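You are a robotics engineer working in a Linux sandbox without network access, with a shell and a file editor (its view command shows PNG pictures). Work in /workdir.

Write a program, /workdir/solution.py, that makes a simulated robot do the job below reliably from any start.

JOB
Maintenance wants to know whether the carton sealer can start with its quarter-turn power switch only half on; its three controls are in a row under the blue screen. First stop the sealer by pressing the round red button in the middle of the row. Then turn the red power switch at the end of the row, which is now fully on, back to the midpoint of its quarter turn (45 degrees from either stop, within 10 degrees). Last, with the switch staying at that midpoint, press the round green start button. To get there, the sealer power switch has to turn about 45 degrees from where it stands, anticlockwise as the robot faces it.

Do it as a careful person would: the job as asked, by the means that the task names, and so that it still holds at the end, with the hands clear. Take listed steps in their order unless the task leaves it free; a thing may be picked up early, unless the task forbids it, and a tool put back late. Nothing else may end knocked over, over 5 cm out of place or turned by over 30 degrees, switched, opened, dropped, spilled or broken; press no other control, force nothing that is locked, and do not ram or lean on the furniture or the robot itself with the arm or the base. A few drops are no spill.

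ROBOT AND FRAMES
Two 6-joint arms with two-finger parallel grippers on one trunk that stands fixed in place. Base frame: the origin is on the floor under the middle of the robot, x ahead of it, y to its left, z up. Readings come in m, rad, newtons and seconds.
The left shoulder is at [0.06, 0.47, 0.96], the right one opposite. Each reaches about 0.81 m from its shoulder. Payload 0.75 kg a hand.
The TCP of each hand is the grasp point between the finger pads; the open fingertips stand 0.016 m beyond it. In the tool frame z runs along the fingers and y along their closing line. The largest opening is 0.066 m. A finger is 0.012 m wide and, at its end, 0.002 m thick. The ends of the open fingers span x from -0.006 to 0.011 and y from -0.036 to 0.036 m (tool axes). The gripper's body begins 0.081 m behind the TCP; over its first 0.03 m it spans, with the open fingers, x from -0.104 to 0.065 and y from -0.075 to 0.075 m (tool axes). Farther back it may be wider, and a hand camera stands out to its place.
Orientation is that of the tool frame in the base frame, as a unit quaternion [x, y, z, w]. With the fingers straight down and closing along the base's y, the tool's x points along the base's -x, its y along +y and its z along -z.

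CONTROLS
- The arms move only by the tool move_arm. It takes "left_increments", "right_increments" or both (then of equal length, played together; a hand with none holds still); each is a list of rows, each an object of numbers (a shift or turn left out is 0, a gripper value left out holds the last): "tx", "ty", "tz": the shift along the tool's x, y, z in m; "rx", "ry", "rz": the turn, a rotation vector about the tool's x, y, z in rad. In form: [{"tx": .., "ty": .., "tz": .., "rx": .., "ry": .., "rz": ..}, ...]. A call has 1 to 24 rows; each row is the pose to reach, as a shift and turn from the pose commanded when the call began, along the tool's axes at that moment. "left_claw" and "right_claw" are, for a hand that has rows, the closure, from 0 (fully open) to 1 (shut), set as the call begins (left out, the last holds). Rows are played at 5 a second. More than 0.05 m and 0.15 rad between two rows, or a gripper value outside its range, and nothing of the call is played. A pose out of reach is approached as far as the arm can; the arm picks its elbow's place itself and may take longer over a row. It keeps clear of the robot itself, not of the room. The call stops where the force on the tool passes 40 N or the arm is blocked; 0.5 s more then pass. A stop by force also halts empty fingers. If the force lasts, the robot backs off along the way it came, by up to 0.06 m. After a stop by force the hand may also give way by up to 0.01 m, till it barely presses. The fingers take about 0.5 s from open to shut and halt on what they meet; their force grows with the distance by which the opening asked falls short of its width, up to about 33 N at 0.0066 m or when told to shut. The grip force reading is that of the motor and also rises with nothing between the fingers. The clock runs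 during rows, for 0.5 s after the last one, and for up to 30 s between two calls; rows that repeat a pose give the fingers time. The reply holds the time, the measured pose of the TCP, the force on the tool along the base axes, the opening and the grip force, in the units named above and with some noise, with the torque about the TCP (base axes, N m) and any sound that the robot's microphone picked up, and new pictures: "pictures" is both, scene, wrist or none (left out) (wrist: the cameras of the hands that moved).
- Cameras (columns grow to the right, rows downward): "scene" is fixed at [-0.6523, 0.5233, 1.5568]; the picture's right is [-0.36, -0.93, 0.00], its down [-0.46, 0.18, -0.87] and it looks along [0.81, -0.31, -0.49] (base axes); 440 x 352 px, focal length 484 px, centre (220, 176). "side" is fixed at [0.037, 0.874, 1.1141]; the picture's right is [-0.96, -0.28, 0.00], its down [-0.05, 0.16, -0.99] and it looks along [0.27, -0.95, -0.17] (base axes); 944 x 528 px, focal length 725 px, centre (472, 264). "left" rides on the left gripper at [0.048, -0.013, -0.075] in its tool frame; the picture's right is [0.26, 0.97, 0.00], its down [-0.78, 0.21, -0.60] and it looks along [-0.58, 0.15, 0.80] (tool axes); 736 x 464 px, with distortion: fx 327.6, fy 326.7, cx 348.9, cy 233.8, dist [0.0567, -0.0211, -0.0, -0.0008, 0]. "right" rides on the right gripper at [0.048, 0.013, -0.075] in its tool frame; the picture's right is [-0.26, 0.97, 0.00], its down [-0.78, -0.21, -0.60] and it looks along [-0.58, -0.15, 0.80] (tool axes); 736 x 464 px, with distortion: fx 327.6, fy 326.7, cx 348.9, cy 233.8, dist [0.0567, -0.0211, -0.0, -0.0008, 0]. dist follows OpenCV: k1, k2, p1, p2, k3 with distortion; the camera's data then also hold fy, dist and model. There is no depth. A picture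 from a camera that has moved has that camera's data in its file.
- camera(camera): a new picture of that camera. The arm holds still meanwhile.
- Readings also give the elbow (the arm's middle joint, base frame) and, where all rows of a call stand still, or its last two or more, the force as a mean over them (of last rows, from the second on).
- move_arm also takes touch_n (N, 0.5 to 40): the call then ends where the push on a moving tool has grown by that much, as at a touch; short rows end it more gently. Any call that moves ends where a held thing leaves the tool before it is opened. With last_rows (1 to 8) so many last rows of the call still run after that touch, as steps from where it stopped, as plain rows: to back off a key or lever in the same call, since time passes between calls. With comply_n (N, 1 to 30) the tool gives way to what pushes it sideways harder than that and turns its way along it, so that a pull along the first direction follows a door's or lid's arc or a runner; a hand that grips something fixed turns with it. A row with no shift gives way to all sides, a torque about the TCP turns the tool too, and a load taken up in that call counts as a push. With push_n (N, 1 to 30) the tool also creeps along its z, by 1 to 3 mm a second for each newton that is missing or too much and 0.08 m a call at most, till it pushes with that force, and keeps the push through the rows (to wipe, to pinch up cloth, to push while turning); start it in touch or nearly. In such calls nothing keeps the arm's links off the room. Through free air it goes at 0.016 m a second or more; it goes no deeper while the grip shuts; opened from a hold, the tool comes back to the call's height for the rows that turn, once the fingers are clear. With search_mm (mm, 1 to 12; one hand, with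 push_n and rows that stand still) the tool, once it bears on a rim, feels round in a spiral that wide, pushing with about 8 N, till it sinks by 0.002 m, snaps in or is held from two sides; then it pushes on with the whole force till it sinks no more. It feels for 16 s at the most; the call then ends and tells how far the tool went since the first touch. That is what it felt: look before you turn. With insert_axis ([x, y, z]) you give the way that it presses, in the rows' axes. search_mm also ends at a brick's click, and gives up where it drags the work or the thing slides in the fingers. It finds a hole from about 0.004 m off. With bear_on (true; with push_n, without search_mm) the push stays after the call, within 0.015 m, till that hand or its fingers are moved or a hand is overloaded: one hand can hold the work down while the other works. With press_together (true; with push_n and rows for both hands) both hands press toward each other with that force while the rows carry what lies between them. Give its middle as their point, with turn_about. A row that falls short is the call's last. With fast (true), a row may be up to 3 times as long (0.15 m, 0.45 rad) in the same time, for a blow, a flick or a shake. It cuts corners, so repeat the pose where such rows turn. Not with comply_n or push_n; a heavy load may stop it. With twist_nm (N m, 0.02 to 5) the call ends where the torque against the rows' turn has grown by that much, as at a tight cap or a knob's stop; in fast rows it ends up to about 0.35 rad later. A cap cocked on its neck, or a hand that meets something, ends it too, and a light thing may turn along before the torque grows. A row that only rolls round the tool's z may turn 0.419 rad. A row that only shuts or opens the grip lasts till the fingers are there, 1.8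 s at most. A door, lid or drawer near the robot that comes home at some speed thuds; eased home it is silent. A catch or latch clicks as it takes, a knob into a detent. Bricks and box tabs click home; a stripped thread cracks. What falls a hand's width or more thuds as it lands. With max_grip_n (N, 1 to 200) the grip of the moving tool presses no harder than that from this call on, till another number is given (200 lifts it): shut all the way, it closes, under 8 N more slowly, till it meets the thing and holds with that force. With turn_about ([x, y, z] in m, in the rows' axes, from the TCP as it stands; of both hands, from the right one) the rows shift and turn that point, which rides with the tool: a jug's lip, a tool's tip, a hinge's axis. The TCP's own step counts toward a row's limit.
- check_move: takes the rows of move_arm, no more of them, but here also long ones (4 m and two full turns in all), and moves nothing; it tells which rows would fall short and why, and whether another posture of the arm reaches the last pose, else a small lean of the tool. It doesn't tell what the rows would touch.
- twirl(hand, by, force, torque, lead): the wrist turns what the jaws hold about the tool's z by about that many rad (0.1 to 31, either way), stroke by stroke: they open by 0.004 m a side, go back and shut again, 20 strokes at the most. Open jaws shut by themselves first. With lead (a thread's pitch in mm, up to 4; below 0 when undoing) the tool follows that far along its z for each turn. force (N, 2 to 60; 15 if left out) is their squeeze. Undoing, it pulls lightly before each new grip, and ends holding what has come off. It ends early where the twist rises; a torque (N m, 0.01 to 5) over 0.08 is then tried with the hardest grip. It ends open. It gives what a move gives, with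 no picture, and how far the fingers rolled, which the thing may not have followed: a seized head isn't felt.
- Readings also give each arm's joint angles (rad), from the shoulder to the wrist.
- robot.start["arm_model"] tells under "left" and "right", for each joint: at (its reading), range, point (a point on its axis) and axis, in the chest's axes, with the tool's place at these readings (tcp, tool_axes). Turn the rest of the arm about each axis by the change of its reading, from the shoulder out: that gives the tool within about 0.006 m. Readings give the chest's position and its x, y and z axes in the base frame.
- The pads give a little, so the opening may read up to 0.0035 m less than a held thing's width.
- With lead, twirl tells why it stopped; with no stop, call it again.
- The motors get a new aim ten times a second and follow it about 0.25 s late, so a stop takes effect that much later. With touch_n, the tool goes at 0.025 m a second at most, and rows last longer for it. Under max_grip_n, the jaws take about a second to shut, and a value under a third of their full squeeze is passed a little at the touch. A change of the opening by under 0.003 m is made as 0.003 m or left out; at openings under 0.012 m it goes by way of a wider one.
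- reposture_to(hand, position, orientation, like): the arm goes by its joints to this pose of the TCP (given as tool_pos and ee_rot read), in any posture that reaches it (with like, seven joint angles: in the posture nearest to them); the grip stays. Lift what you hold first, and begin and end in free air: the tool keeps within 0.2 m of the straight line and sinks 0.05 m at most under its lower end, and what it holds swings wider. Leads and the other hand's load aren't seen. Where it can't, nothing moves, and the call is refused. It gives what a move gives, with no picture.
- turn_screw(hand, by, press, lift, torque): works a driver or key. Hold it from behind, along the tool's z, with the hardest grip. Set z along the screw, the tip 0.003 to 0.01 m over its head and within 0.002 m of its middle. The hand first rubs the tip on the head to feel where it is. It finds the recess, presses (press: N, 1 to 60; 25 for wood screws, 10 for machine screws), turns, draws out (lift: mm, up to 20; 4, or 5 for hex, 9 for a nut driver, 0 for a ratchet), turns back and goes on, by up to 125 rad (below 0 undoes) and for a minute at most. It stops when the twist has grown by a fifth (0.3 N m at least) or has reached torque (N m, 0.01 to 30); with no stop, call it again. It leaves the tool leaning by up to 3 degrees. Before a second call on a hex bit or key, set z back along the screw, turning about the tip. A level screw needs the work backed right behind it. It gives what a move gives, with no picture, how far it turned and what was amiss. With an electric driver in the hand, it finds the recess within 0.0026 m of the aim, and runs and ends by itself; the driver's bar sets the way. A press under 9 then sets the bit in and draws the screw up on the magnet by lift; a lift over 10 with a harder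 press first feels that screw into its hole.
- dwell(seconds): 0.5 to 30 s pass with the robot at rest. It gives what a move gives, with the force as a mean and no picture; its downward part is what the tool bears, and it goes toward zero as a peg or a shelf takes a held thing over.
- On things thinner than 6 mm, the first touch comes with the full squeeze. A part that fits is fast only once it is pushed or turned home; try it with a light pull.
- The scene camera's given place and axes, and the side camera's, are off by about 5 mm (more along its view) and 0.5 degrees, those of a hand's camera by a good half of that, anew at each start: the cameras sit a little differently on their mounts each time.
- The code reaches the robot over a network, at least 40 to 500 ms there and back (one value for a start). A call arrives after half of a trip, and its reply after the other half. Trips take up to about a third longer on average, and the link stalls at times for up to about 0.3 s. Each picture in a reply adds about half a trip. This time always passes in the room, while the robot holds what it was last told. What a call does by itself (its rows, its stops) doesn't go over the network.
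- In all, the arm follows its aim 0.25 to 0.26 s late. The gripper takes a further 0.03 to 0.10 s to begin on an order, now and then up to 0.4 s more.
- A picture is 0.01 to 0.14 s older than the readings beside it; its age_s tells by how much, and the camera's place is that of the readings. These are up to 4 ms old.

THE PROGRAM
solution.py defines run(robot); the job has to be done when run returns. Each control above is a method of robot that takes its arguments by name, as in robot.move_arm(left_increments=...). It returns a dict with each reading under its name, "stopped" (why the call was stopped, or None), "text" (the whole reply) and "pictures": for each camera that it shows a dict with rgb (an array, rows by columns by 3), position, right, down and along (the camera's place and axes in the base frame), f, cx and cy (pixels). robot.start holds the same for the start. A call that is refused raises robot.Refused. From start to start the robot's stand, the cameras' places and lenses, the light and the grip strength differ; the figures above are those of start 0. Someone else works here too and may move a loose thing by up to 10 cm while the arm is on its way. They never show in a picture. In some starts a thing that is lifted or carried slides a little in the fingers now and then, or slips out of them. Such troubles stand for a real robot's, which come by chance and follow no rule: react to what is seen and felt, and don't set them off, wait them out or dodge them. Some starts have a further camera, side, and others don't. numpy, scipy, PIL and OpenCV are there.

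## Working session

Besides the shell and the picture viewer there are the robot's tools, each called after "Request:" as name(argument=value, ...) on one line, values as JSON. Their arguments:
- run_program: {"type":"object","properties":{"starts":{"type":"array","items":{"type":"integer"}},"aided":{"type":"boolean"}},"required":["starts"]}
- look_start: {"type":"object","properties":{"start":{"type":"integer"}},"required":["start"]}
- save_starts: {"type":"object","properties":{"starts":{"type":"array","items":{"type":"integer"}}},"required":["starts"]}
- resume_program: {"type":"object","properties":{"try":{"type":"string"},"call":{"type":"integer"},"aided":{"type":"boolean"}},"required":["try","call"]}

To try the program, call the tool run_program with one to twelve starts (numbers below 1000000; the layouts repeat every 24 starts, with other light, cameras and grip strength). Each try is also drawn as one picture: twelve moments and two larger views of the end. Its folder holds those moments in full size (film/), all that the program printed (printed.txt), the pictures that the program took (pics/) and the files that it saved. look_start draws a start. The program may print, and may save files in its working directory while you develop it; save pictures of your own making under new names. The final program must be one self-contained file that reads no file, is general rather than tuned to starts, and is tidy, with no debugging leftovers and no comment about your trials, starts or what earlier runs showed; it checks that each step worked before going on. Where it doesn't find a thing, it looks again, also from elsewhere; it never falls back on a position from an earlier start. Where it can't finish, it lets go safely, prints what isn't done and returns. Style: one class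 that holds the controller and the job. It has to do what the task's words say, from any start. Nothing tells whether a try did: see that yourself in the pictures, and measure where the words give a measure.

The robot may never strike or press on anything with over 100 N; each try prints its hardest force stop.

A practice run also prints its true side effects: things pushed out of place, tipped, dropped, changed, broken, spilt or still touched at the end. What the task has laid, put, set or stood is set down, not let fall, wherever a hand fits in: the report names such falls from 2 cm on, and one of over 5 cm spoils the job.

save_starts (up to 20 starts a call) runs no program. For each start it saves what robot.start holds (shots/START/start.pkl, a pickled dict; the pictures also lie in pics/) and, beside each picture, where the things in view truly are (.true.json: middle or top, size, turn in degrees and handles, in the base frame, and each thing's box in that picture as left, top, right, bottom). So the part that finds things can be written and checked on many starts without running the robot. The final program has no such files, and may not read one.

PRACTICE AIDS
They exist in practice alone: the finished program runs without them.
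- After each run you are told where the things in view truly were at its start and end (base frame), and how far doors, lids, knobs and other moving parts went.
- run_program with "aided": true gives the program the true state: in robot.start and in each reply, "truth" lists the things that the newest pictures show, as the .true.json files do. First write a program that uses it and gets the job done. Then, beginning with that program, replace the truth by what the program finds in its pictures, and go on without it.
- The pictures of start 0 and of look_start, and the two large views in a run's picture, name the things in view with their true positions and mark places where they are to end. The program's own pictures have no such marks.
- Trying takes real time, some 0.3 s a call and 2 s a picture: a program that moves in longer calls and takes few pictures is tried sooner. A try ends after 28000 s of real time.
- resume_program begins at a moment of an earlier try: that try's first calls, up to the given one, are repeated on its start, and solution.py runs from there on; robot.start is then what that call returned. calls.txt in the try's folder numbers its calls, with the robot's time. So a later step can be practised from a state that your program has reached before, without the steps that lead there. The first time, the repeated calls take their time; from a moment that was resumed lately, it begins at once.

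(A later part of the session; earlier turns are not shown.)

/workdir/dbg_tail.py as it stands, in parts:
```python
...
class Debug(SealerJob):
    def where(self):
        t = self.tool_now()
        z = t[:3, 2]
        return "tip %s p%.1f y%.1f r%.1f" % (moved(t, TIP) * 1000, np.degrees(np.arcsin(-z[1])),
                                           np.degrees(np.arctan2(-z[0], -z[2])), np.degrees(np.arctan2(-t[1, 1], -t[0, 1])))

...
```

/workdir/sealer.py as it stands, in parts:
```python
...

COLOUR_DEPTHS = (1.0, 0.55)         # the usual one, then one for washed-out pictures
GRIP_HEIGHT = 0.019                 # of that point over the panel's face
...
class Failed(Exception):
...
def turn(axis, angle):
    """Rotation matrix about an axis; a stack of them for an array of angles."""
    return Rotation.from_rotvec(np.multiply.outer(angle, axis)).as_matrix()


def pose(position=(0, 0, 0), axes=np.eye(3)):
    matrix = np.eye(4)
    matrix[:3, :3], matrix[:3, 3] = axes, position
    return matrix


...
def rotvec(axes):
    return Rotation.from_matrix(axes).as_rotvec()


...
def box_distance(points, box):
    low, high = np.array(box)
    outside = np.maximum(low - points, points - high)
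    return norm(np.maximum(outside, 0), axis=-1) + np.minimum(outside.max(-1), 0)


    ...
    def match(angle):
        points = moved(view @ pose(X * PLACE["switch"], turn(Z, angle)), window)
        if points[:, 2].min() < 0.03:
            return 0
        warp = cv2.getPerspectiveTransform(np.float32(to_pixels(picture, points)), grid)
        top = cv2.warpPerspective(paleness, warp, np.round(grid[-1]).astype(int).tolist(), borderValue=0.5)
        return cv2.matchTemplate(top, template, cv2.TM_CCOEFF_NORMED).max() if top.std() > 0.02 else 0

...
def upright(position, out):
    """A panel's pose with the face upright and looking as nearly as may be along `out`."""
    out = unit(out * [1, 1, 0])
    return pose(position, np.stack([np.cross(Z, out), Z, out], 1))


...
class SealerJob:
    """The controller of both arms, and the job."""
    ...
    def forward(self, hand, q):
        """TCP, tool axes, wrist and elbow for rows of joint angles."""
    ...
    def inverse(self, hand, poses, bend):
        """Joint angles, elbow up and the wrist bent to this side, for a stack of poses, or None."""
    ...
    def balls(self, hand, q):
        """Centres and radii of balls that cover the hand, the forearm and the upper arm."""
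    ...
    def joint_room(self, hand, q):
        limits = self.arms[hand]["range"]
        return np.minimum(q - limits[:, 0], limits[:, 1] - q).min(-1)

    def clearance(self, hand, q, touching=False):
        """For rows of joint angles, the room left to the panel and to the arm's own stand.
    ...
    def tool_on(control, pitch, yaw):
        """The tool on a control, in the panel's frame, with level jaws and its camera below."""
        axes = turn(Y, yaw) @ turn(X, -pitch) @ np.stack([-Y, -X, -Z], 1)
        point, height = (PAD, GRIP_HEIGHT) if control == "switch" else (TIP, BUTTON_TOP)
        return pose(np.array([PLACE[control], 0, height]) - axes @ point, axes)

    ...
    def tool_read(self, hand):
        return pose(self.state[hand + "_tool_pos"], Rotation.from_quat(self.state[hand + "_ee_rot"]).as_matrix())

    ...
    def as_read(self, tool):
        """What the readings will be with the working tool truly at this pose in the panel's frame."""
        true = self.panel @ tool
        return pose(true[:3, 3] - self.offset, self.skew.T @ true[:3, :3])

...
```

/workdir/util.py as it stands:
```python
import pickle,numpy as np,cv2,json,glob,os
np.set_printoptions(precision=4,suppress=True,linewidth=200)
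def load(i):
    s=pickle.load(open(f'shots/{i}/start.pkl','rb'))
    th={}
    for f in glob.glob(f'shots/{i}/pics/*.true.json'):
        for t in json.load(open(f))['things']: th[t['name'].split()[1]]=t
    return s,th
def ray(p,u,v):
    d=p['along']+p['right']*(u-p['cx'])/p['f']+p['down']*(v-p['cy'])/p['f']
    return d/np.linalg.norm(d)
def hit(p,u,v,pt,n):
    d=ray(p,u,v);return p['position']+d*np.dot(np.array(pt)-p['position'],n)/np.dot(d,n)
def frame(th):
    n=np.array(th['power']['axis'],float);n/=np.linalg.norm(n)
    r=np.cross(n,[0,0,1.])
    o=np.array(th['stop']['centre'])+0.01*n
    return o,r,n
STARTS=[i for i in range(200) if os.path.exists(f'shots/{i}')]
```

```bash
cd /workdir && tail -8 runs/010_start4/calls.txt | cut -c1-420; head -60 runs/010_start4/printed.txt | cut -c1-200; python3 - <<'E'
from util import *
s,th=load(4);m=s['arm_model']['left'];print(np.degrees(m['range']))
E
```

```text
53 75.1 s move_arm
54 76.9 s move_arm
55 78.7 s move_arm
56 80.5 s move_arm
57 82.5 s move_arm
58 82.8 s camera
59 85.1 s reposture_to
60 86.5 s reposture_to
swing right [ 73.5  28.   14.7   0.1 116.   51.7]
   reached [ 0.   1.4  2.9  0.4 -1.1  0.3] t=4.9
panel [319.9 314.6 887.4] [-100.     0.4    0. ] left -1 [(20, 20), (20, 0), (25, 0)]
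swing left [100.4  -4.8 160.8 107.5 -75.8 -24.4]
   reached [-0.4 -0.3 -0.4 -0.1  0.7 -0.1] t=16.8
   look  ok t=16.8 tip [ 1.6 16.4 76.4] p24.2 y-0.5 r2.0 off [10.8  1.3 -8.2] skew [-1.2  3.5  0.2] ang 0.2 0.92 1.00 1.00 0.24 1.00 
 move_to [ 0.  18.8 67.7] lead [ 0.4  0.4  0.5 -0.  -0.6  0.2] [ 0.4  0.4  0.5 -0.  -0.6  0.2]
  play  5 [-4.2  1.1  6.9] [-0.3 -4.2  2. ] -> tip [-1.2 18.8 68.8] p19.9 y-0.0 r-0.2 F [2.8 6.3 0.7] gap 66.1  
   look  ok t=19.3 tip [-2.  18.2 68.1] p20.0 y0.3 r-0.4 off [11.5  2.1 -8.8] skew [-1.1  3.6  0.4] ang 0.2 0.93 1.00 1.00 0.24 0.00 
 move_to [-0.1  0.  32. ] lead [-0.1  0.4  0.3 -0.4 -0.4  0.2] [ 0.4  0.5  0.3 -0.  -0.4  0.3]
  play  6 [ 8.3 -2.3 39.4] [0.1 0.2 0. ] -> tip [-3.2  0.  31.7] p19.5 y0.5 r-1.1 F [-4.4  7.9  2.2] gap 66.1  
   lookN ok t=21.9 tip [-5.3  0.  31.3] p19.4 y0.6 r-1.7 off [11.9  4.1 -8.8] skew [-0.5  3.5  0.3] ang 0.2 0.14 1.00 0.56 0.24 0.00 
 move_to [-0.2  0.1 31.9] lead [-0.1  0.1 -0.2 -0.2 -0.4  0.1] [ 0.4  0.1 -0.2 -0.   0.1  0.1]
  play  4 [ 0.4 -6.3 -2. ] [0.3 0.  0.1] -> tip [-1.4 -0.7 33.1] p19.6 y0.3 r-1.8 F [-9.1  7.  -1.9] gap 66.1  
   lookN ok t=24.1 tip [-1.8 -0.4 33.1] p19.6 y0.2 r-1.8 off [11.9  4.6 -8.5] skew [-0.5  3.5  0.2] ang 0.2 0.21 0.99 0.53 0.25 0.00 
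  play  3 [0. 0. 0.] [0. 0. 0.] -> tip [-0.7 -1.5 33.4] p19.8 y0.2 r-1.7 F [-9.6  8.2 -2.1] gap 0.0  
 move_to [-0.2  0.1 20. ] lead [-0.1  0.1 -0.7 -0.2 -0.4 -0.2] [ 0.1  0.2 -0.2  0.   0.1  0.1]
  play  6 [-4.6 -1.8 13.3] [ 0.   0.2 -0.2] -> tip [ 0.5 -1.7 20.5] p20.0 y0.4 r-2.2 F [-6.4 -1.7  3. ] gap 0.0  
  play  2 [-0.5  0.   1.5] [-0. -0.  0.] -> tip [ 0.3 -1.9 19. ] p20.0 y0.5 r-2.1 F [-5.8 -1.7  3.7] gap 0.0  
  play  2 [-0.5  0.   1.5] [-0. -0.  0.] -> tip [ 0.  -1.8 17. ] p20.0 y0.5 r-2.1 F [-6.4 -1.2  3.4] gap 0.0  
  play  2 [-0.5  0.1  1.5] [-0. -0.  0.] -> tip [ 0.7 -1.5 16.1] p20.0 y0.5 r-2.1 F [-6.3  2.8  5.9] gap 0.0  
  play  2 [-0.5  0.1  1.5] [-0. -0.  0.] -> tip [ 0.7 -1.6 14.5] p20.0 y0.3 r-2.1 F [-8.5  4.4  7.6] gap 0.0  
  play  2 [-0.5  0.1  1.5] [-0. -0.  0.] -> tip [ 0.3 -1.5 12.6] p20.0 y0.4 r-2.2 F [-6.8 -0.9  7. ] gap 0.0  ['heard: click']
  play  2 [-0.5  0.1  1.5] [-0. -0.  0.] -> tip [ 0.6 -1.6 11.6] p20.0 y0.4 r-2.2 F [-6.6 -0.2 11.8] gap 0.0  
  play  2 [-0.5  0.1  1.5] [-0. -0.  0.] -> tip [ 0.6 -1.7 11.4] p20.2 y0.4 r-2.2 F [-6.9  1.5 17.2] gap 0.0  
 move_to [ 0.6 -1.7 16.4] lead [-0.1  0.1 -0.7 -0.2 -0.4 -0.2] [ 0.1  0.2 -0.2  0.   0.1  0.1]
  play  5 [ 3.3  1.9 -7. ] [-0.4  0.1  0.5] -> tip [ 1.3 -1.7 15.7] p20.2 y0.5 r-2.0 F [ 0.9  4.5 -1.1] gap 0.0  
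 move_to [ 0.6 -1.7 23.4] lead [-0.1  0.1 -0.7 -0.2 -0.4 -0.2] [ 0.1  0.2 -0.2  0.   0.1  0.1]
  play  5 [ 2.  -0.  -6.8] [ 0.  0. -0.] -> tip [ 2.8 -1.4 22.7] p20.0 y0.4 r-1.8 F [ 4.5  5.1 -2.6] gap 0.0  
 move_to [ 0.6 -1.7 31.4] lead [-0.1 -0.2 -0.7 -0.2 -0.3 -0.2] [0.2 0.2 0.2 0.1 0.1 0.1]
  play  5 [ 2.7  2.1 -8.2] [0.  0.2 0.4] -> tip [ 0.9 -2.9 30.5] p20.3 y0.7 r-2.3 F [ 5.8 -0.4 -2.6] gap 0.0  
 move_to [ 0.8 10.4 64.2] lead [-0.1 -0.6 -0.7 -0.2 -0.4 -0.2] [0.5 0.2 0.5 0.2 0.1 0.1]
  play  6 [ -2.9   1.  -35.5] [ 0.2 -0.1 -0. ] -> tip [-0.7  8.3 63.2] p20.0 y0.5 r-3.2 F [ 11.  -14.4  -0.6] gap 0.0  
  play  3 [0. 0. 0.] [0. 0. 0.] -> tip [-1.   8.5 63.2] p20.0 y0.5 r-3.2 F [  7.3 -11.5  -1.7] gap 65.8  
The stop button clicked.
swing left [ 92.6   8.  138.6 104.1 -73.5 -35.6]
   reached [ 0.2 -0.2  0.6  0.6  0.5  0. ] t=50.9
   look  ok t=50.9 tip [109.9  17.3  63.1] p25.3 y-0.7 r1.0 off [11.1 -1.2 -7.9] skew [-1.7  3.3 -0. ] ang 0.3 0.59 1.00 1.00 0.54 1.00 
 move_to [107.2  19.4  60.7] lead [-0.2 -1.4 -0.7 -0.4 -0.6 -0.2] [0.8 0.2 0.5 0.7 0.1 0.1]
  play  4 [-5.   7.1  0.2] [ 0.5  0.4 -0.4] -> tip [104.6  17.4  60.5] p25.1 y-0.5 r0.2 F [11.9 -8.7  2.5] gap 65.8  
   look  ok t=53.2 tip [104.3  17.4  60.8] p25.4 y-0.6 r0.2 off [10.8 -1.  -7.8] skew [-1.7  3.6 -0. ] ang 0.1 0.58 1.00 1.00 0.52 1.00 
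   look  ok t=53.2 tip [104.2  17.3  60.7] p25.3 y-0.6 r0.2 off [10.9 -0.9 -7.9] skew [-1.7  3.5 -0.1] ang 0.1 0.72 1.00 1.00 0.53 1.00 
 move_to [107.1   8.8  38.1] lead [-0.2 -1.7 -0.7 -0.2 -0.6 -0.3] [ 0.8  0.2 -0.   0.7  0.2  0.1]
  play  7 [ 5.5 -5.2 26.9] [-0.5 -0.1  0.8] -> tip [105.8   6.8  37.6] p25.5 y-0.4 r-0.0 F [-10.5   5.7   1.9] gap 65.8  
   lookN ok t=56.6 tip [105.9   6.8  38.1] p25.6 y0.1 r0.2 off [10.4 -1.1 -7.9] skew [-1.9  3.5  0.5] ang 0.1 0.00 0.71 1.00 0.49 1.00 
 move_to [107.    1.6  22.7] lead [-0.1 -1.7 -0.8 -0.2 -0.6 -0.3] [ 0.8  0.  -0.   0.7 -0.  -0. ]
  play  6 [-1.  -1.  16.5] [-0. -0.  0.] -> tip [107.1   1.6  22.1] p25.7 y0.0 r0.1 F [-9.6  6.4  3.6] gap 65.8  
   lookN ok t=59.2 tip [106.9   1.4  21.9] p25.6 y-0.0 r0.2 off [10.6 -0.9 -8.1] skew [-1.9  3.4  0.4] ang 0.2 0.00 0.62 0.96 0.31 1.00 
 move_to [107.   -3.9  10.9] lead [ 0.1 -1.7 -0.8 -0.2 -0.6 -0.3] [ 0.8  0.1 -0.   0.7 -0.3  0.2]
  play  5 [ 0.8 -0.2 12.3] [ 0. -0.  0.] -> tip [108.   -3.8  12. ] p25.6 y-0.0 r0.2 F [-10.2   5.4   3.8] gap 65.8  
   lookN ok t=61.6 tip [107.7  -4.   11.6] p25.7 y0.3 r-0.1 off [11.  -0.7 -8.2] skew [-1.6  3.5  0.7] ang -0.2 0.00 0.65 0.94 0.00 1.00 
  play  3 [0. 0. 0.] [0. 0. 0.] -> tip [106.4  -4.4  10.7] p25.7 y0.9 r0.1 F [-11.1   7.5   4.6] gap 39.8  
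   lookN ok t=64.2 tip [106.6  -4.4  10.7] p25.7 y1.1 r0.1 off [11.1 -1.  -8.3] skew [-1.7  3.5  1. ] ang 0.4 0.00 0.73 0.93 0.00 1.00 
 move_to [107.9  -4.4  10.7] lead [-0.1 -1.7 -0.6 -0.4 -0.6 -0.3] [ 0.8  0.1 -0.   0.7 -0.1  0.3]
  play  7 [-6.2  4.6 -2. ] [  6.9   0.1 -16. ] -> tip [109.5  -3.7  10.5] p24.6 y-6.8 r16.8 F [ 14.  -10.5  -0.6] gap 39.8  
   lookN ok t=67.2 tip [108.   -4.2  10.8] p24.3 y-6.6 r16.6 off [10.8  0.5 -8.9] skew [-1.5  3.2  1. ] ang 17.1 0.00 0.03 0.95 0.04 1.00 
 move_to [109.1  -3.7  10.8] lead [-0.1 -1.7 -0.6 -0.4 -0.6 -0.3] [ 0.8  0.1 -0.   0.7 -0.1  0.3]
  play  7 [ 0.1 -0.3 -0.1] [  7.2   0.1 -15. ] -> tip [111.1  -3.3  11.3] p21.9 y-13.6 r31.7 F [  7.8 -10.4  -4.3] gap 39.8  
   lookN ok t=70.1 tip [108.9  -4.4  10.6] p21.9 y-13.3 r31.9 off [ 11.5   2.6 -10. ] skew [-1.7  3.2  1.3] ang 32.1 0.00 0.16 0.96 0.01 1.00 
 move_to [109.9  -3.9  10.6] lead [-0.1 -1.7 -0.6 -0.4 -0.6 -0.3] [ 0.8  0.1 -0.   0.7 -0.1  0.3]
[[-175.0002  175.0002]
 [-103.9999   70.    ]
 [   0.        0.    ]
 [   2.0002  178.0002]
 [-175.0002  175.0002]
 [-105.0002  125.9997]
 [-175.0002  175.0002]]
```

View /workdir/runs/010_start4/film.png

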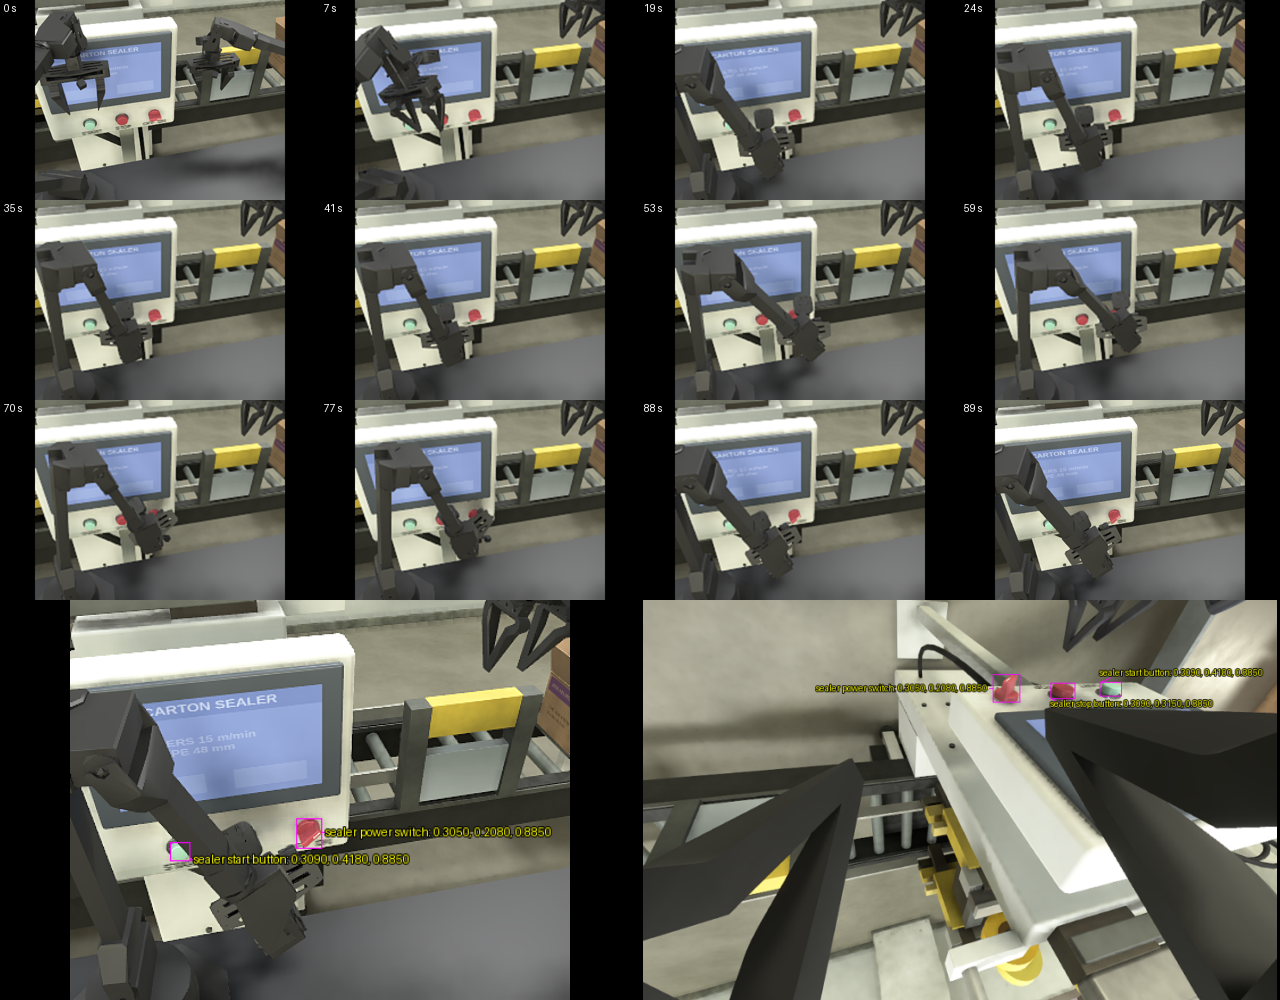

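```bash
cd /workdir && cat > ex_tail.py <<'E'

import pickle
np.set_printoptions(precision=1, suppress=True, linewidth=220)
class W:
    def __init__(s, robot, start): s.r=robot; s.start=start; s.Refused=robot.Refused
    def __getattr__(s, k): return getattr(s.r, k)
def run(robot):
    st = START
    j = SealerJob(W(robot, st))
    j.panel = upright(np.array([.3199,.3146,.8874]), np.array([-1,.004,0])); j.hand='left'; j.wrist=-1
    j.offset=np.array([10.7,4.1,-8.7])/1000; j.skew=Rotation.from_rotvec(np.radians([0,4.9,.2])).as_matrix()
    j.state = robot.move_arm(left_increments=[{"tx":0}])
    now = j.tool_read('left')
    for pitch in (15,20,25,30):
      for yaw in (0,10,20,30):
        for back in (0.055,0.035,0.0):
            tool = j.tool_on('start', np.radians(pitch), np.radians(yaw)) @ pose(-Z*back)
            q = j.inverse('left', j.as_read(tool)[None], -1)
            step = inv(now) @ j.as_read(tool)
            row = dict(zip(("tx","ty","tz","rx","ry","rz"), np.r_[step[:3,3], rotvec(step[:3,:3])].tolist()))
            r = robot.check_move(left_increments=[row])
            print(pitch, yaw, back, None if q is None else np.degrees(q[0]), None if q is None else round(1000*j.clearance('left', q, True)[0]), r["text"].replace("\n"," ")[:330])
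E
python3 - <<'E'
from util import load
import numpy as np
s,th=load(4)
def cl(v):
    if isinstance(v,dict): return {k:cl(x) for k,x in v.items()}
    if isinstance(v,np.ndarray): return v.tolist()
    if isinstance(v,(list,tuple)): return [cl(x) for x in v]
    if isinstance(v,np.generic): return v.item()
    return v
d=cl({k:v for k,v in s.items() if k not in('pictures','text','truth')})
open('st4.py','w').write('START = '+repr(d)+'\n')
E
cat sealer.py st4.py ex_tail.py > solution.py
```

```text
(no output)
```

Request:
resume_program(try="010_start4", call=60)

```text
start 4: the program ran to its end; ended at 102 s after 49 calls; force stops 0; side effects: none; picture: runs/011_start4/film.png
truly, at the start (base frame, m): sealer stop button middle [0.309, 0.315, 0.885], slid to -0.0 (shut 0.0, open 0.004); sealer power switch middle [0.305, 0.208, 0.885], turned to 90.0 degrees (shut 0.0, open 90.0); sealer start button middle [0.309, 0.418, 0.885], slid to -0.0 (shut 0.0, open 0.004)
truly, at the end (base frame, m): sealer stop button middle [0.309, 0.315, 0.885], slid to -0.0 (shut 0.0, open 0.004); sealer power switch middle [0.305, 0.208, 0.885], turned to 46.9 degrees (shut 0.0, open 90.0); sealer start button middle [0.309, 0.418, 0.885], slid to -0.0 (shut 0.0, open 0.004)
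truly, parts that move: sealer stop button slides from 0 (shut) to 4 (open) mm: -0 at the start, -0 to 4 on the way, -0 at the end; sealer power switch turns from 0 (shut) to 90 (open) degrees: 90 at the start, 46.9 to 90 on the way, 46.9 at the end; sealer start button slides from 0 (shut) to 4 (open) mm: -0 at the start, -0 to -0 on the way, -0 at the end
tool turned by [-0.07, 0.192, -0.175] rad about the base axes)
25 10 0.055 [ 98.  -19.3 171.3 114.4 -80.  -26.2] 18 left hand would fall short: row 1 (row 1: the arm would meet the robot's body; short by 0.045 m and 0.122 rad; no clear posture reaches the last pose from here; it does with the tool turned by [-0.087, 0.175, -0.175] rad about the base axes)
25 10 0.035 [ 87.4 -16.  172.6 104.3 -74.2 -23.3] 19 every row is in reach
25 10 0.0 [ 68.2  -7.5 172.9  83.1 -67.4 -14.5] 18 every row is in reach
25 20 0.055 [ 91.2 -10.9 163.9 116.8 -80.6 -23.9] 25 left hand would fall short: row 1 (row 1: the arm would meet the robot's body; short by 0.008 m and 0.035 rad; no clear posture reaches the last pose from here; it does with the tool turned by [-0.087, 0.244, -0.017] rad about the base axes)
25 20 0.035 [ 83.9  -8.7 165.3 109.8 -76.3 -21.7] 37 every row is in reach
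25 20 0.0 [ 70.1  -3.2 166.5  95.1 -70.2 -16. ] 29 every row is in reach
25 30 0.055 [ 85.2  -4.7 156.3 120.3 -82.4 -23.4] 41 every row is in reach
25 30 0.035 [ 79.7  -3.2 158.  115.1 -78.7 -21.7] 44 every row is in reach
25 30 0.0 [ 69.1   0.6 159.9 104.3 -73.  -17.6] 16 every row is in reach
30 0 0.055 [ 97.6 -46.5 175.9 114.  -79.5 -51.2] -4 left hand would fall short: row 1 (row 1: the arm would meet the robot's body; short by 0.063 m and 0.192 rad; no clear posture reaches the last pose from here; it does with the tool turned by [-0.07, 0.192, -0.175] rad about the base axes)
30 0 0.035 [ 79.6 -41.2 177.2 101.  -65.  -48.9] -5 every row is in reach
30 0 0.0 [ 53.7 -24.7 177.   68.7 -51.2 -28.5] -4 every row is in reach
30 10 0.055 [ 92.4 -29.6 169.9 114.9 -77.8 -38.9] 25 left hand would fall short: row 1 (row 1: the arm would meet the robot's body; short by 0.043 m and 0.122 rad; no clear posture reaches the last pose from here; it does with the tool turned by [-0.105, 0.157, -0.175] rad about the base axes)
30 10 0.035 [ 82.  -26.1 171.2 105.9 -70.2 -36.4] 26 every row is in reach
30 10 0.0 [ 63.8 -16.5 171.9  85.8 -60.2 -26.5] 23 every row is in reach
30 20 0.055 [ 87.4 -19.  163.1 117.6 -78.4 -33.3] 29 every row is in reach
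30 20 0.035 [ 80.1 -16.6 164.6 111.1 -73.1 -31.3] 42 every row is in reach
30 20 0.0 [ 66.7 -10.3 165.9  97.  -65.2 -25.2] 29 every row is in reach
30 30 0.055 [ 82.3 -11.4 156.  121.2 -80.2 -30.6] 43 every row is in reach
30 30 0.035 [ 76.8  -9.7 157.7 116.3 -75.9 -29.1] 49 every row is in reach
30 30 0.0 [ 66.5  -5.3 159.7 105.9 -69.  -24.8] 17 every row is in reach
```

```bash
cd /workdir && sed 's/left hand would fall short: row 1 (row 1: //; s/no clear posture.*//' runs/011_start4/printed.txt | cut -c1-150; grep -n "swing" -A1 runs/009_start4/printed.txt runs/009_start1/printed.txt | cut -c1-150
```

```text
15 0 0.055 [119.5   6.6 179.4 118.  -77.    5.3] -22 the arm would meet the robot's body; short by 0.067 m and 0.209 rad; 
15 0 0.035 [101.9  12.6 180.5  98.9 -77.6  13.1] -22 the arm would meet the robot's body; short by 0.064 m and 0.192 rad; 
15 0 0.0 [ 67.9  20.  179.4  65.5 -87.7  17.8] -16 the arm would meet the robot's body; short by 0.037 m and 0.105 rad; 
15 10 0.055 [105.2   5.7 171.6 115.  -81.   -1.7] 6 the arm would meet the robot's body; short by 0.05 m and 0.157 rad; 
15 10 0.035 [ 94.8   8.6 172.7 104.  -79.5   2.1] 14 the arm would meet the robot's body; short by 0.049 m and 0.14 rad; 
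15 10 0.0 [ 74.5  14.1 172.9  82.7 -80.6   7.9] 12 every row is in reach
15 20 0.055 [ 96.3   7.3 163.6 116.7 -83.6  -6.6] 13 the arm would meet the robot's body; short by 0.021 m and 0.087 rad; 
15 20 0.035 [ 89.    9.  165.  109.1 -81.5  -4.1] 21 the arm would meet the robot's body; short by 0.026 m and 0.105 rad; 
15 20 0.0 [ 74.8  12.8 166.1  94.2 -79.7   0.5] 18 every row is in reach
15 30 0.055 [ 89.    9.8 155.7 119.7 -86.3 -10.3] 26 every row is in reach
15 30 0.035 [ 83.5  10.9 157.3 114.2 -84.   -8.5] 21 every row is in reach
15 30 0.0 [ 72.8  13.3 159.2 103.1 -80.9  -4.9] 15 every row is in reach
20 0 0.055 [114.5 -14.5 179.6 117.  -81.4 -13.8] -22 the arm would meet the robot's body; short by 0.066 m and 0.192 rad; 
20 0 0.035 [ 96.4  -9.  180.8  98.1 -75.9  -8.5] -23 the arm would meet the robot's body; short by 0.024 m and 0.07 rad; 
20 0 0.0 [ 64.    3.  179.7  63.  -76.2   2.5] -18 the arm would meet the robot's body; short by 0.028 m and 0.07 rad; 
20 10 0.055 [102.2  -7.2 171.9 114.6 -80.9 -13.6] 15 the arm would meet the robot's body; short by 0.047 m and 0.14 rad; 
20 10 0.035 [ 91.7  -4.  173.1 103.7 -77.2 -10.2] 17 every row is in reach
20 10 0.0 [ 71.8   3.1 173.3  82.1 -74.3  -2.9] 16 every row is in reach
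20 20 0.055 [ 94.2  -2.  164.  116.6 -82.2 -14.9] 22 the arm would meet the robot's body; short by 0.013 m and 0.052 rad; 
20 20 0.035 [ 86.9  -0.  165.4 109.2 -79.  -12.6] 29 every row is in reach
20 20 0.0 [ 72.8   4.6 166.6  94.2 -75.1  -7.4] 24 every row is in reach
20 30 0.055 [ 87.5   2.5 156.2 119.8 -84.4 -16.6] 36 every row is in reach
20 30 0.035 [ 81.9   3.7 157.8 114.4 -81.4 -14.9] 33 every row is in reach
20 30 0.0 [ 71.3   6.9 159.7 103.4 -77.  -11. ] 15 every row is in reach
25 0 0.055 [107.3 -33.3 178.3 115.1 -82.8 -33.6] -16 the arm would meet the robot's body; short by 0.064 m and 0.175 rad; 
25 0 0.035 [ 88.9 -28.2 179.5  98.7 -71.7 -30.3] -17 the arm would meet the robot's body; short by 0.016 m and 0.052 rad; 
25 0 0.0 [ 59.2 -12.8 178.9  64.1 -63.2 -13.3] -14 the arm would meet the robot's body; short by 0.014 m and 0.035 rad; 
25 10 0.055 [ 98.  -19.3 171.3 114.4 -80.  -26.2] 18 the arm would meet the robot's body; short by 0.045 m and 0.122 rad; 
25 10 0.035 [ 87.4 -16.  172.6 104.3 -74.2 -23.3] 19 every row is in reach
25 10 0.0 [ 68.2  -7.5 172.9  83.1 -67.4 -14.5] 18 every row is in reach
25 20 0.055 [ 91.2 -10.9 163.9 116.8 -80.6 -23.9] 25 the arm would meet the robot's body; short by 0.008 m and 0.035 rad; 
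25 20 0.035 [ 83.9  -8.7 165.3 109.8 -76.3 -21.7] 37 every row is in reach
25 20 0.0 [ 70.1  -3.2 166.5  95.1 -70.2 -16. ] 29 every row is in reach
25 30 0.055 [ 85.2  -4.7 156.3 120.3 -82.4 -23.4] 41 every row is in reach
25 30 0.035 [ 79.7  -3.2 158.  115.1 -78.7 -21.7] 44 every row is in reach
25 30 0.0 [ 69.1   0.6 159.9 104.3 -73.  -17.6] 16 every row is in reach
30 0 0.055 [ 97.6 -46.5 175.9 114.  -79.5 -51.2] -4 the arm would meet the robot's body; short by 0.063 m and 0.192 rad; 
30 0 0.035 [ 79.6 -41.2 177.2 101.  -65.  -48.9] -5 every row is in reach
30 0 0.0 [ 53.7 -24.7 177.   68.7 -51.2 -28.5] -4 every row is in reach
30 10 0.055 [ 92.4 -29.6 169.9 114.9 -77.8 -38.9] 25 the arm would meet the robot's body; short by 0.043 m and 0.122 rad; 
30 10 0.035 [ 82.  -26.1 171.2 105.9 -70.2 -36.4] 26 every row is in reach
30 10 0.0 [ 63.8 -16.5 171.9  85.8 -60.2 -26.5] 23 every row is in reach
30 20 0.055 [ 87.4 -19.  163.1 117.6 -78.4 -33.3] 29 every row is in reach
30 20 0.035 [ 80.1 -16.6 164.6 111.1 -73.1 -31.3] 42 every row is in reach
30 20 0.0 [ 66.7 -10.3 165.9  97.  -65.2 -25.2] 29 every row is in reach
30 30 0.055 [ 82.3 -11.4 156.  121.2 -80.2 -30.6] 43 every row is in reach
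30 30 0.035 [ 76.8  -9.7 157.7 116.3 -75.9 -29.1] 49 every row is in reach
30 30 0.0 [ 66.5  -5.3 159.7 105.9 -69.  -24.8] 17 every row is in reach
runs/009_start4/printed.txt:1:swing right [ 73.5  28.   14.7   0.1 116.   51.7]
runs/009_start4/printed.txt-2-   reached [ 0.1  1.3  2.5  0.3 -1.1  0.3] t=4.9
--
runs/009_start4/printed.txt:4:swing left [100.4  -4.8 160.8 107.5 -75.8 -24.5]
runs/009_start4/printed.txt-5-   reached [-0.2 -0.1 -0.5  0.   0.7  0. ] t=16.9
--
runs/009_start4/printed.txt:27:swing left [ 94.5  11.9 139.2 101.9 -77.3 -30.2]
runs/009_start4/printed.txt-28-   reached [ 0.3 -0.1  0.7  0.3  0.3  0.5] t=45.1
--
runs/009_start4/printed.txt:50:swing left [ 87.2 -55.4 173.1 115.7 -73.4 -67.1]
runs/009_start4/printed.txt-51-   reached [ 1.   1.1 -0.2  0.8 -0.7  1. ] t=73.0
--
runs/009_start1/printed.txt:2:swing left [ 99.5  -4.3 160.9 106.7 -75.4 -23.9]
runs/009_start1/printed.txt-3-   reached [-0.1 -0.1 -0.4 -0.1  0.5  0.7] t=11.1
--
runs/009_start1/printed.txt:22:swing left [ 91.4  11.9 139.7 101.4 -73.9 -29.6]
runs/009_start1/printed.txt-23-   reached [ 0.2 -0.1  0.6  0.4 -0.1  0.1] t=34.6
--
runs/009_start1/printed.txt:45:swing left [ 67.4 -54.2 173.  113.5 -57.2 -75.2]
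runs/009_start1/printed.txt-46-   reached [ 0.9  0.6 -0.3  0.7 -0.3  0.8] t=61.4
--
runs/009_start1/printed.txt:68:swing left [ 91.3  12.8 139.6 100.9 -74.4 -29. ]
runs/009_start1/printed.txt-69-   reached [ 0.2 -0.  -0.2  0.2  0.5 -0.2] t=88.6
```

```bash
cd /workdir && cat > z.py <<'E'
import re,numpy as np,sealer as S
from util import load
np.set_printoptions(precision=0,suppress=True,linewidth=200)
s,th=load(4)
class R: start=s
j=S.SealerJob(R)
rows=[]
for l in open('runs/011_start4/printed.txt'):
    m=re.match(r'(\d+) (\d+) ([\d.]+) \[(.*?)\]',l)
    if not m: continue
    q=np.radians([float(x) for x in m[4].split()]);ok='every row' in l; endok='no clear posture' not in l
    rows.append((m[1],m[2],m[3],q,ok,endok))
for q in ([100.4,-4.8,160.8,107.5,-75.8,-24.4],[87.2,-55.4,173.1,115.7,-73.4,-67.1],[67.4,-54.2,173.,113.5,-57.2,-75.2]): rows.append(('-','-','-',np.radians(q),True,True))
out=[]
for a,b,c,q,ok,endok in rows:
    tcp,ax,w,e=j.forward('left',q);sh=j.arms['left']['shoulder'];w=w[0]-sh
    out.append((np.hypot(*w[:2]),f"{a:>2} {b:>2} {c:>5} {'ok ' if ok else 'BAD'} {'' if endok else 'end':3} r {np.hypot(*w[:2])*1000:.0f} z {w[2]*1000:.0f} w {w*1000} q {np.degrees(q)}"))
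for _,l in sorted(out): print(l)
print(j.arms['left'])
E
python3 z.py
```

```text
 -  -     - ok      r 53 z 80 w [  3. -53.  80.] q [ 87. -55. 173. 116. -73. -67.]
 -  -     - ok      r 55 z 79 w [ 21. -50.  79.] q [ 67. -54. 173. 114. -57. -75.]
20  0 0.035 BAD end r 55 z 9 w [ -6. -55.   9.] q [ 96.  -9. 181.  98. -76.  -8.]
25  0 0.035 BAD end r 55 z 29 w [  1. -55.  29.] q [ 89. -28. 180.  99. -72. -30.]
30  0 0.055 BAD end r 55 z 59 w [ -7. -55.  59.] q [ 98. -46. 176. 114. -80. -51.]
15  0 0.035 BAD end r 56 z -12 w [-11. -55. -12.] q [102.  13. 180.  99. -78.  13.]
30  0 0.035 ok      r 56 z 49 w [ 10. -55.  49.] q [ 80. -41. 177. 101. -65. -49.]
25  0 0.055 BAD end r 57 z 38 w [-17. -55.  38.] q [107. -33. 178. 115. -83. -34.]
15  0   0.0 BAD end r 59 z -22 w [ 22. -55. -22.] q [ 68.  20. 179.  66. -88.  18.]
20  0 0.055 BAD end r 60 z 15 w [-25. -55.  15.] q [114. -15. 180. 117. -81. -14.]
20  0   0.0 BAD end r 61 z -3 w [ 27. -55.  -3.] q [ 64.   3. 180.  63. -76.   2.]
15  0 0.055 BAD end r 62 z -7 w [-31. -54.  -7.] q [120.   7. 179. 118. -77.   5.]
25  0   0.0 BAD end r 64 z 15 w [ 33. -55.  15.] q [ 59. -13. 179.  64. -63. -13.]
30  0   0.0 ok      r 68 z 32 w [ 41. -55.  32.] q [ 54. -25. 177.  69. -51. -29.]
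30 10 0.035 ok      r 93 z 50 w [ 13. -92.  50.] q [ 82. -26. 171. 106. -70. -36.]
25 10 0.035 ok      r 94 z 30 w [  4. -94.  30.] q [ 87. -16. 173. 104. -74. -23.]
15 10   0.0 ok      r 94 z -21 w [ 25. -91. -21.] q [ 74.  14. 173.  83. -81.   8.]
20 10   0.0 ok      r 95 z -3 w [ 30. -90.  -3.] q [ 72.   3. 173.  82. -74.  -3.]
20 10 0.035 ok      r 95 z 9 w [ -3. -95.   9.] q [ 92.  -4. 173. 104. -77. -10.]
30 10 0.055 BAD end r 95 z 60 w [ -4. -95.  60.] q [ 92. -30. 170. 115. -78. -39.]
25 10   0.0 ok      r 96 z 15 w [ 36. -89.  15.] q [ 68.  -7. 173.  83. -67. -15.]
30 10   0.0 ok      r 97 z 32 w [ 43. -87.  32.] q [ 64. -16. 172.  86. -60. -26.]
15 10 0.035 BAD end r 97 z -12 w [ -8. -97. -12.] q [ 95.   9. 173. 104. -80.   2.]
25 10 0.055 BAD end r 98 z 38 w [-14. -97.  38.] q [ 98. -19. 171. 114. -80. -26.]
20 10 0.055 BAD end r 101 z 16 w [-21. -99.  16.] q [102.  -7. 172. 115. -81. -14.]
15 10 0.055 BAD end r 103 z -7 w [ -27. -100.   -7.] q [105.   6. 172. 115. -81.  -2.]
30 20   0.0 ok      r 129 z 33 w [  51. -119.   33.] q [ 67. -10. 166.  97. -65. -25.]
25 20   0.0 ok      r 129 z 16 w [  44. -121.   16.] q [ 70.  -3. 166.  95. -70. -16.]
20 20   0.0 ok      r 130 z -2 w [  38. -124.   -2.] q [ 73.   5. 167.  94. -75.  -7.]
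15 20   0.0 ok      r 131 z -21 w [  34. -126.  -21.] q [ 75.  13. 166.  94. -80.   0.]
30 20 0.035 ok      r 131 z 50 w [  22. -129.   50.] q [ 80. -17. 165. 111. -73. -31.]
25 20 0.035 ok      r 133 z 30 w [  14. -132.   30.] q [ 84.  -9. 165. 110. -76. -22.]
30 20 0.055 ok      r 135 z 60 w [   6. -135.   60.] q [ 87. -19. 163. 118. -78. -33.]
20 20 0.035 ok      r 135 z 10 w [   7. -135.   10.] q [ 87.  -0. 165. 109. -79. -13.]
15 20 0.035 BAD end r 137 z -11 w [   2. -137.  -11.] q [ 89.   9. 165. 109. -82.  -4.]
25 20 0.055 BAD end r 138 z 39 w [  -3. -138.   39.] q [ 91. -11. 164. 117. -81. -24.]
20 20 0.055 BAD end r 142 z 17 w [ -10. -142.   17.] q [ 94.  -2. 164. 117. -82. -15.]
15 20 0.055 BAD end r 145 z -6 w [ -16. -144.   -6.] q [ 96.   7. 164. 117. -84.  -7.]
 -  -     - ok      r 156 z 30 w [ -28. -154.   30.] q [100.  -5. 161. 108. -76. -24.]
30 30   0.0 ok      r 161 z 34 w [  64. -148.   34.] q [ 66.  -5. 160. 106. -69. -25.]
25 30   0.0 ok      r 163 z 17 w [  58. -152.   17.] q [ 69.   1. 160. 104. -73. -18.]
20 30   0.0 ok      r 165 z -1 w [  53. -156.   -1.] q [ 71.   7. 160. 103. -77. -11.]
15 30   0.0 ok      r 166 z -19 w [  49. -159.  -19.] q [ 73.  13. 159. 103. -81.  -5.]
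30 30 0.035 ok      r 167 z 51 w [  38. -163.   51.] q [ 77. -10. 158. 116. -76. -29.]
25 30 0.035 ok      r 171 z 31 w [  31. -168.   31.] q [ 80.  -3. 158. 115. -79. -22.]
30 30 0.055 ok      r 173 z 61 w [  23. -172.   61.] q [ 82. -11. 156. 121. -80. -31.]
20 30 0.035 ok      r 174 z 11 w [  25. -172.   11.] q [ 82.   4. 158. 114. -81. -15.]
15 30 0.035 ok      r 177 z -10 w [  20. -176.  -10.] q [ 84.  11. 157. 114. -84.  -8.]
25 30 0.055 ok      r 178 z 40 w [  15. -177.   40.] q [ 85.  -5. 156. 120. -82. -23.]
20 30 0.055 ok      r 182 z 18 w [   8. -182.   18.] q [ 88.   2. 156. 120. -84. -17.]
15 30 0.055 ok      r 185 z -5 w [   3. -185.   -5.] q [ 89.  10. 156. 120. -86. -10.]
{'shoulder': array([0., 0., 1.]), 'sense': array([-1.,  1.,  1., -1.,  1., -1.]), 'upper': array([0., 0., 0.]), 'fore': np.float64(0.3000255655773354), 'hand': np.float64(0.19978415853115078), 'range': array([[-3.,  3.],
       [-2.,  1.],
       [ 0.,  3.],
       [-3.,  3.],
       [-2.,  2.],
       [-3.,  3.]])}
```

```bash
cd /workdir && cat > ex_tail.py <<'E'

import pickle
np.set_printoptions(precision=1, suppress=True, linewidth=220)
class W:
    def __init__(s, robot, start): s.r=robot; s.start=start; s.Refused=robot.Refused
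    def __getattr__(s, k): return getattr(s.r, k)
def run(robot):
    st = START
    j = SealerJob(W(robot, st))
    j.panel = upright(np.array([.3199,.3146,.8874]), np.array([-1,.004,0])); j.hand='left'; j.wrist=-1
    j.state = robot.move_arm(left_increments=[{"tx":0}])
    now = j.tool_read('left'); rng=np.random.default_rng(1); out=[]
    while len(out)<500:
        tool = pose((rng.uniform(-.02,.12),rng.uniform(-.01,.05),0)) @ j.tool_on('start', np.radians(rng.uniform(10,50)), np.radians(rng.uniform(-5,40))) @ pose(-Z*rng.uniform(0,.12), turn(Z,np.radians(rng.uniform(-40,20))))
        q = j.inverse('left', j.as_read(tool)[None], -1)
        if q is None or j.joint_room('left',q)[0]<.02: continue
        step = inv(now) @ j.as_read(tool)
        row = dict(zip(("tx","ty","tz","rx","ry","rz"), np.r_[step[:3,3], rotvec(step[:3,:3])].tolist()))
        r = robot.check_move(left_increments=[row])
        out.append((q[0], r["text"]))
    print({k:v for k,v in r.items() if k!='pictures'})
    pickle.dump(out,open('probe.pkl','wb'))
E
cat sealer.py st4.py ex_tail.py > solution.py
```

```text
(no output)
```

Request:
resume_program(try="010_start4", call=60)

```text
start 4: the program ran to its end; ended at 240 s after 501 calls; force stops 0; side effects: none; picture: runs/012_start4/film.png
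truly, at the start (base frame, m): sealer stop button middle [0.309, 0.315, 0.885], slid to -0.0 (shut 0.0, open 0.004); sealer power switch middle [0.305, 0.208, 0.885], turned to 90.0 degrees (shut 0.0, open 90.0); sealer start button middle [0.309, 0.418, 0.885], slid to -0.0 (shut 0.0, open 0.004)
truly, at the end (base frame, m): sealer stop button middle [0.309, 0.315, 0.885], slid to -0.0 (shut 0.0, open 0.004); sealer power switch middle [0.305, 0.208, 0.885], turned to 46.9 degrees (shut 0.0, open 90.0); sealer start button middle [0.309, 0.418, 0.885], slid to -0.0 (shut 0.0, open 0.004)
truly, parts that move: sealer stop button slides from 0 (shut) to 4 (open) mm: -0 at the start, -0 to -0 on the way, -0 at the end; sealer power switch turns from 0 (shut) to 90 (open) degrees: 90 at the start, 46.9 to 90 on the way, 46.9 at the end; sealer start button slides from 0 (shut) to 4 (open) mm: -0 at the start, -0 to -0 on the way, -0 at the end
{'stopped': None, 'text': 'every row is in reach', 'every row is in reach': ''}
```

```bash
cd /workdir && ls runs/012_start4; cat > z.py <<'E'
import re,numpy as np,sealer as S,pickle,collections,glob
from util import load
np.set_printoptions(precision=0,suppress=True,linewidth=200)
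s,th=load(4)
class R: start=s
j=S.SealerJob(R)
D=pickle.load(open(glob.glob('runs/012_start4/**/probe.pkl',recursive=True)[0],'rb'))
print(collections.Counter(re.sub(r'[-\d.]+','#',t) for q,t in D))
Q=np.array([q for q,t in D if 'every row' in t or 'no clear' in t]);bad=np.array(['no clear' in t for q,t in D if 'every row' in t or 'no clear' in t])
for l in open('runs/011_start4/printed.txt'):
    m=re.match(r'(\d+) (\d+) ([\d.]+) \[(.*?)\]',l)
    if m: Q=np.vstack([Q,np.radians([float(x) for x in m[4].split()])]);bad=np.r_[bad,'no clear' in l]
pickle.dump((Q,bad),open('probe2.pkl','wb'))
C,r=j.balls('left',Q);sh=j.arms['left']['shoulder']
def acc(d):
    o=np.argsort(d);b=bad[o];e=np.cumsum(~b)+(b.sum()-np.cumsum(b));k=e.argmin();return e[k],round(d[o][k]*1000),round(d[bad].max()*1000),round(d[~bad].min()*1000)
print(len(Q),bad.sum())
n=len(S.HAND_BALLS)
for nm,c,sz in (('sh',sh,.045),('base',sh-.085*S.Z,.068),('up1',C[:,-2:-1],r[-2]),('up2',C[:,-1:],r[-1])):
    d=np.linalg.norm(C[:,:n]-c,axis=2)-r[:n]-sz
    print(nm,acc(d.min(1)),[acc(d[:,k])[0] for k in range(n)])
d=S.box_distance(C,S.DECK)-r;print('deck',acc(d.min(1)))
E
python3 z.py
```

```text
calls.txt
film
film.png
printed.txt
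probe.pkl
solution.py
Counter({'every row is in reach': 448, "left hand would fall short: row # (row #: the arm would meet the robot's body; short by # m and # rad; no clear posture reaches the last pose from here; it does with the tool turned by [#, #, #] rad about the base axes)": 47, "left hand would fall short: row # (row #: the arm would meet the robot's body; short by # m and # rad; no clear posture reaches the last pose from here)": 3, "left hand would fall short: row # (row #: the arm would meet the robot's body; short by # m and # rad; another posture of the arm reaches the last pose)": 2})
546 69
sh (np.int64(34), 25, 55, -5) [np.int64(39), np.int64(30), np.int64(29), np.int64(52), np.int64(46), np.int64(33), np.int64(38), np.int64(35), np.int64(27), np.int64(20), np.int64(28), np.int64(50), np.int64(44), np.int64(28), np.int64(38), np.int64(53), np.int64(60)]
base (np.int64(21), 28, 54, 12) [np.int64(28), np.int64(31), np.int64(31), np.int64(44), np.int64(34), np.int64(26), np.int64(40), np.int64(36), np.int64(26), np.int64(24), np.int64(36), np.int64(39), np.int64(50), np.int64(42), np.int64(40), np.int64(52), np.int64(59)]
up1 (np.int64(57), 82, 128, 59) [np.int64(59), np.int64(55), np.int64(50), np.int64(62), np.int64(61), np.int64(57), np.int64(49), np.int64(42), np.int64(47), np.int64(54), np.int64(59), np.int64(61), np.int64(59), np.int64(45), np.int64(34), np.int64(21), np.int64(60)]
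up2 (np.int64(35), 48, 76, 24) [np.int64(47), np.int64(39), np.int64(27), np.int64(59), np.int64(54), np.int64(49), np.int64(17), np.int64(18), np.int64(28), np.int64(39), np.int64(49), np.int64(55), np.int64(44), np.int64(25), np.int64(22), np.int64(39), np.int64(60)]
deck (np.int64(68), 3, 125, 9)
```

```bash
cd /workdir && cat > z.py <<'E'
import re,numpy as np,sealer as S,pickle
from util import load
from scipy.optimize import minimize
np.set_printoptions(precision=0,suppress=True,linewidth=200)
s,th=load(4)
class R: start=s
j=S.SealerJob(R)
Q,bad=pickle.load(open('probe2.pkl','rb'))
tcp,ax,w,e=j.forward('left',Q);sh=j.arms['left']['shoulder'];q=Q*j.arms['left']['sense']
fr={'base':np.broadcast_to(np.eye(3),ax.shape),'waist':S.turn(S.Z,q[:,0]),'upper':S.turn(S.Z,q[:,0])@S.turn(S.Y,q[:,1])}
rng=np.random.default_rng(0)
def dist(x,k): return np.linalg.norm(tcp+ax@x[:3]-sh-fr[k]@x[3:6],axis=1)-x[6]
y=np.where(bad,1,-1)
for ks in (['base'],['waist'],['upper'],['base','upper'],['base','base'],['base','waist']):
    best=None
    for t in range(12):
        x0=np.concatenate([np.r_[rng.normal(0,.03,2),-.1+rng.normal(0,.04),rng.normal(0,.02,2),rng.normal(0,.06),.12] for k in ks])
        pri=np.tile([0,0,-.1,0,0,0,.12],len(ks))
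        f=lambda x:np.logaddexp(0,y*np.min([dist(x[7*i:7*i+7],k) for i,k in enumerate(ks)],0)/.002).sum()+((x-pri)**2).sum()/.08**2
        r=minimize(f,x0,method='L-BFGS-B')
        if best is None or r.fun<best.fun: best=r
    x=best.x;d=np.min([dist(x[7*i:7*i+7],k) for i,k in enumerate(ks)],0)
    print(ks,round(best.fun,1),((d<0)!=bad).sum(),x*1000,round(d[bad].max()*1000),round(d[~bad].min()*1000))
E
python3 z.py
```

```text
['base'] 63.9 20 [-26.  -5. -66. -39.  41. -61. 227.] 13 -11
['waist'] 55.7 22 [ -20.    6.  -88.  -20. -100.  -47.  241.] 9 -9
['upper'] 38.0 19 [ -15.   -5. -123.   67.  -26.   40.  117.] 5 -8
['base', 'upper'] 22.1 6 [-43. -21. -79.  50. -38. -80. 144.  -8.  39. -75. -33.  -9.   5. 142.] 5 -7
['base', 'base'] 21.6 6 [-44. -24. -74.  53. -39. -80. 146.  -5.  41. -93. -27.  17.  -1. 134.] 5 -7
['base', 'waist'] 16.3 4 [  -0.   36.  -84.  -26.   17.  -15.  142.  -24.    4. -110.   65.    5.  -44.  102.] 1 -3
```

```bash
cd /workdir && cat > z.py <<'E'
import re,numpy as np,sealer as S,pickle
from util import load
from numpy.linalg import norm
np.set_printoptions(precision=0,suppress=True,linewidth=200)
s,th=load(4)
class R: start=s
j=S.SealerJob(R)
Q,bad=pickle.load(open('probe2.pkl','rb'))
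C,r=j.balls('left',Q);sh=j.arms['left']['shoulder'];n=len(S.HAND_BALLS)
D=np.array([(norm(C[:,:n]-c,axis=2)-r[:n]-sz).min(1) for c,sz in ((sh,.045),(sh-.085*S.Z,.068),(C[:,-2:-1],r[-2]),(C[:,-1:],r[-1]))])
d=D.min(0);print(np.sort(d[bad])[::-1][:25]*1000, np.sort(d[~bad])[:40]*1000)
# simple one: shoulder column vs hand centre line
tcp,ax,w,e=j.forward('left',Q)
best=[]
for hz in np.arange(-.14,-.04,.01):
  for hx in np.arange(-.05,.02,.01):
    for cz in np.arange(-.12,.06,.02):
        dd=norm(tcp+ax@[hx,0,hz]-sh-cz*S.Z,axis=1);t=dd[bad].max();best.append(((dd[~bad]<t).sum(),hx,hz,cz,t))
for b in sorted(best)[:5]: print(b[0],np.array(b[1:])*1000)
E
python3 z.py
```

```text
[30. 27. 27. 26. 26. 26. 25. 25. 25. 22. 22. 22. 19. 18. 18. 17. 15. 15. 15. 14. 14. 14. 13. 13. 12.] [-5. -4. -0.  3.  3.  4.  4.  7.  7.  9.  9.  9. 12. 16. 16. 17. 18. 18. 19. 19. 21. 23. 24. 24. 24. 26. 26. 26. 26. 26. 26. 27. 28. 29. 29. 29. 29. 30. 30. 31.]
33 [-10. -80. -40. 164.]
34 [-10. -70. -60. 175.]
36 [-20. -90. -20. 159.]
36 [  0. -70. -60. 171.]
38 [ -30. -100.    0.  155.]
```

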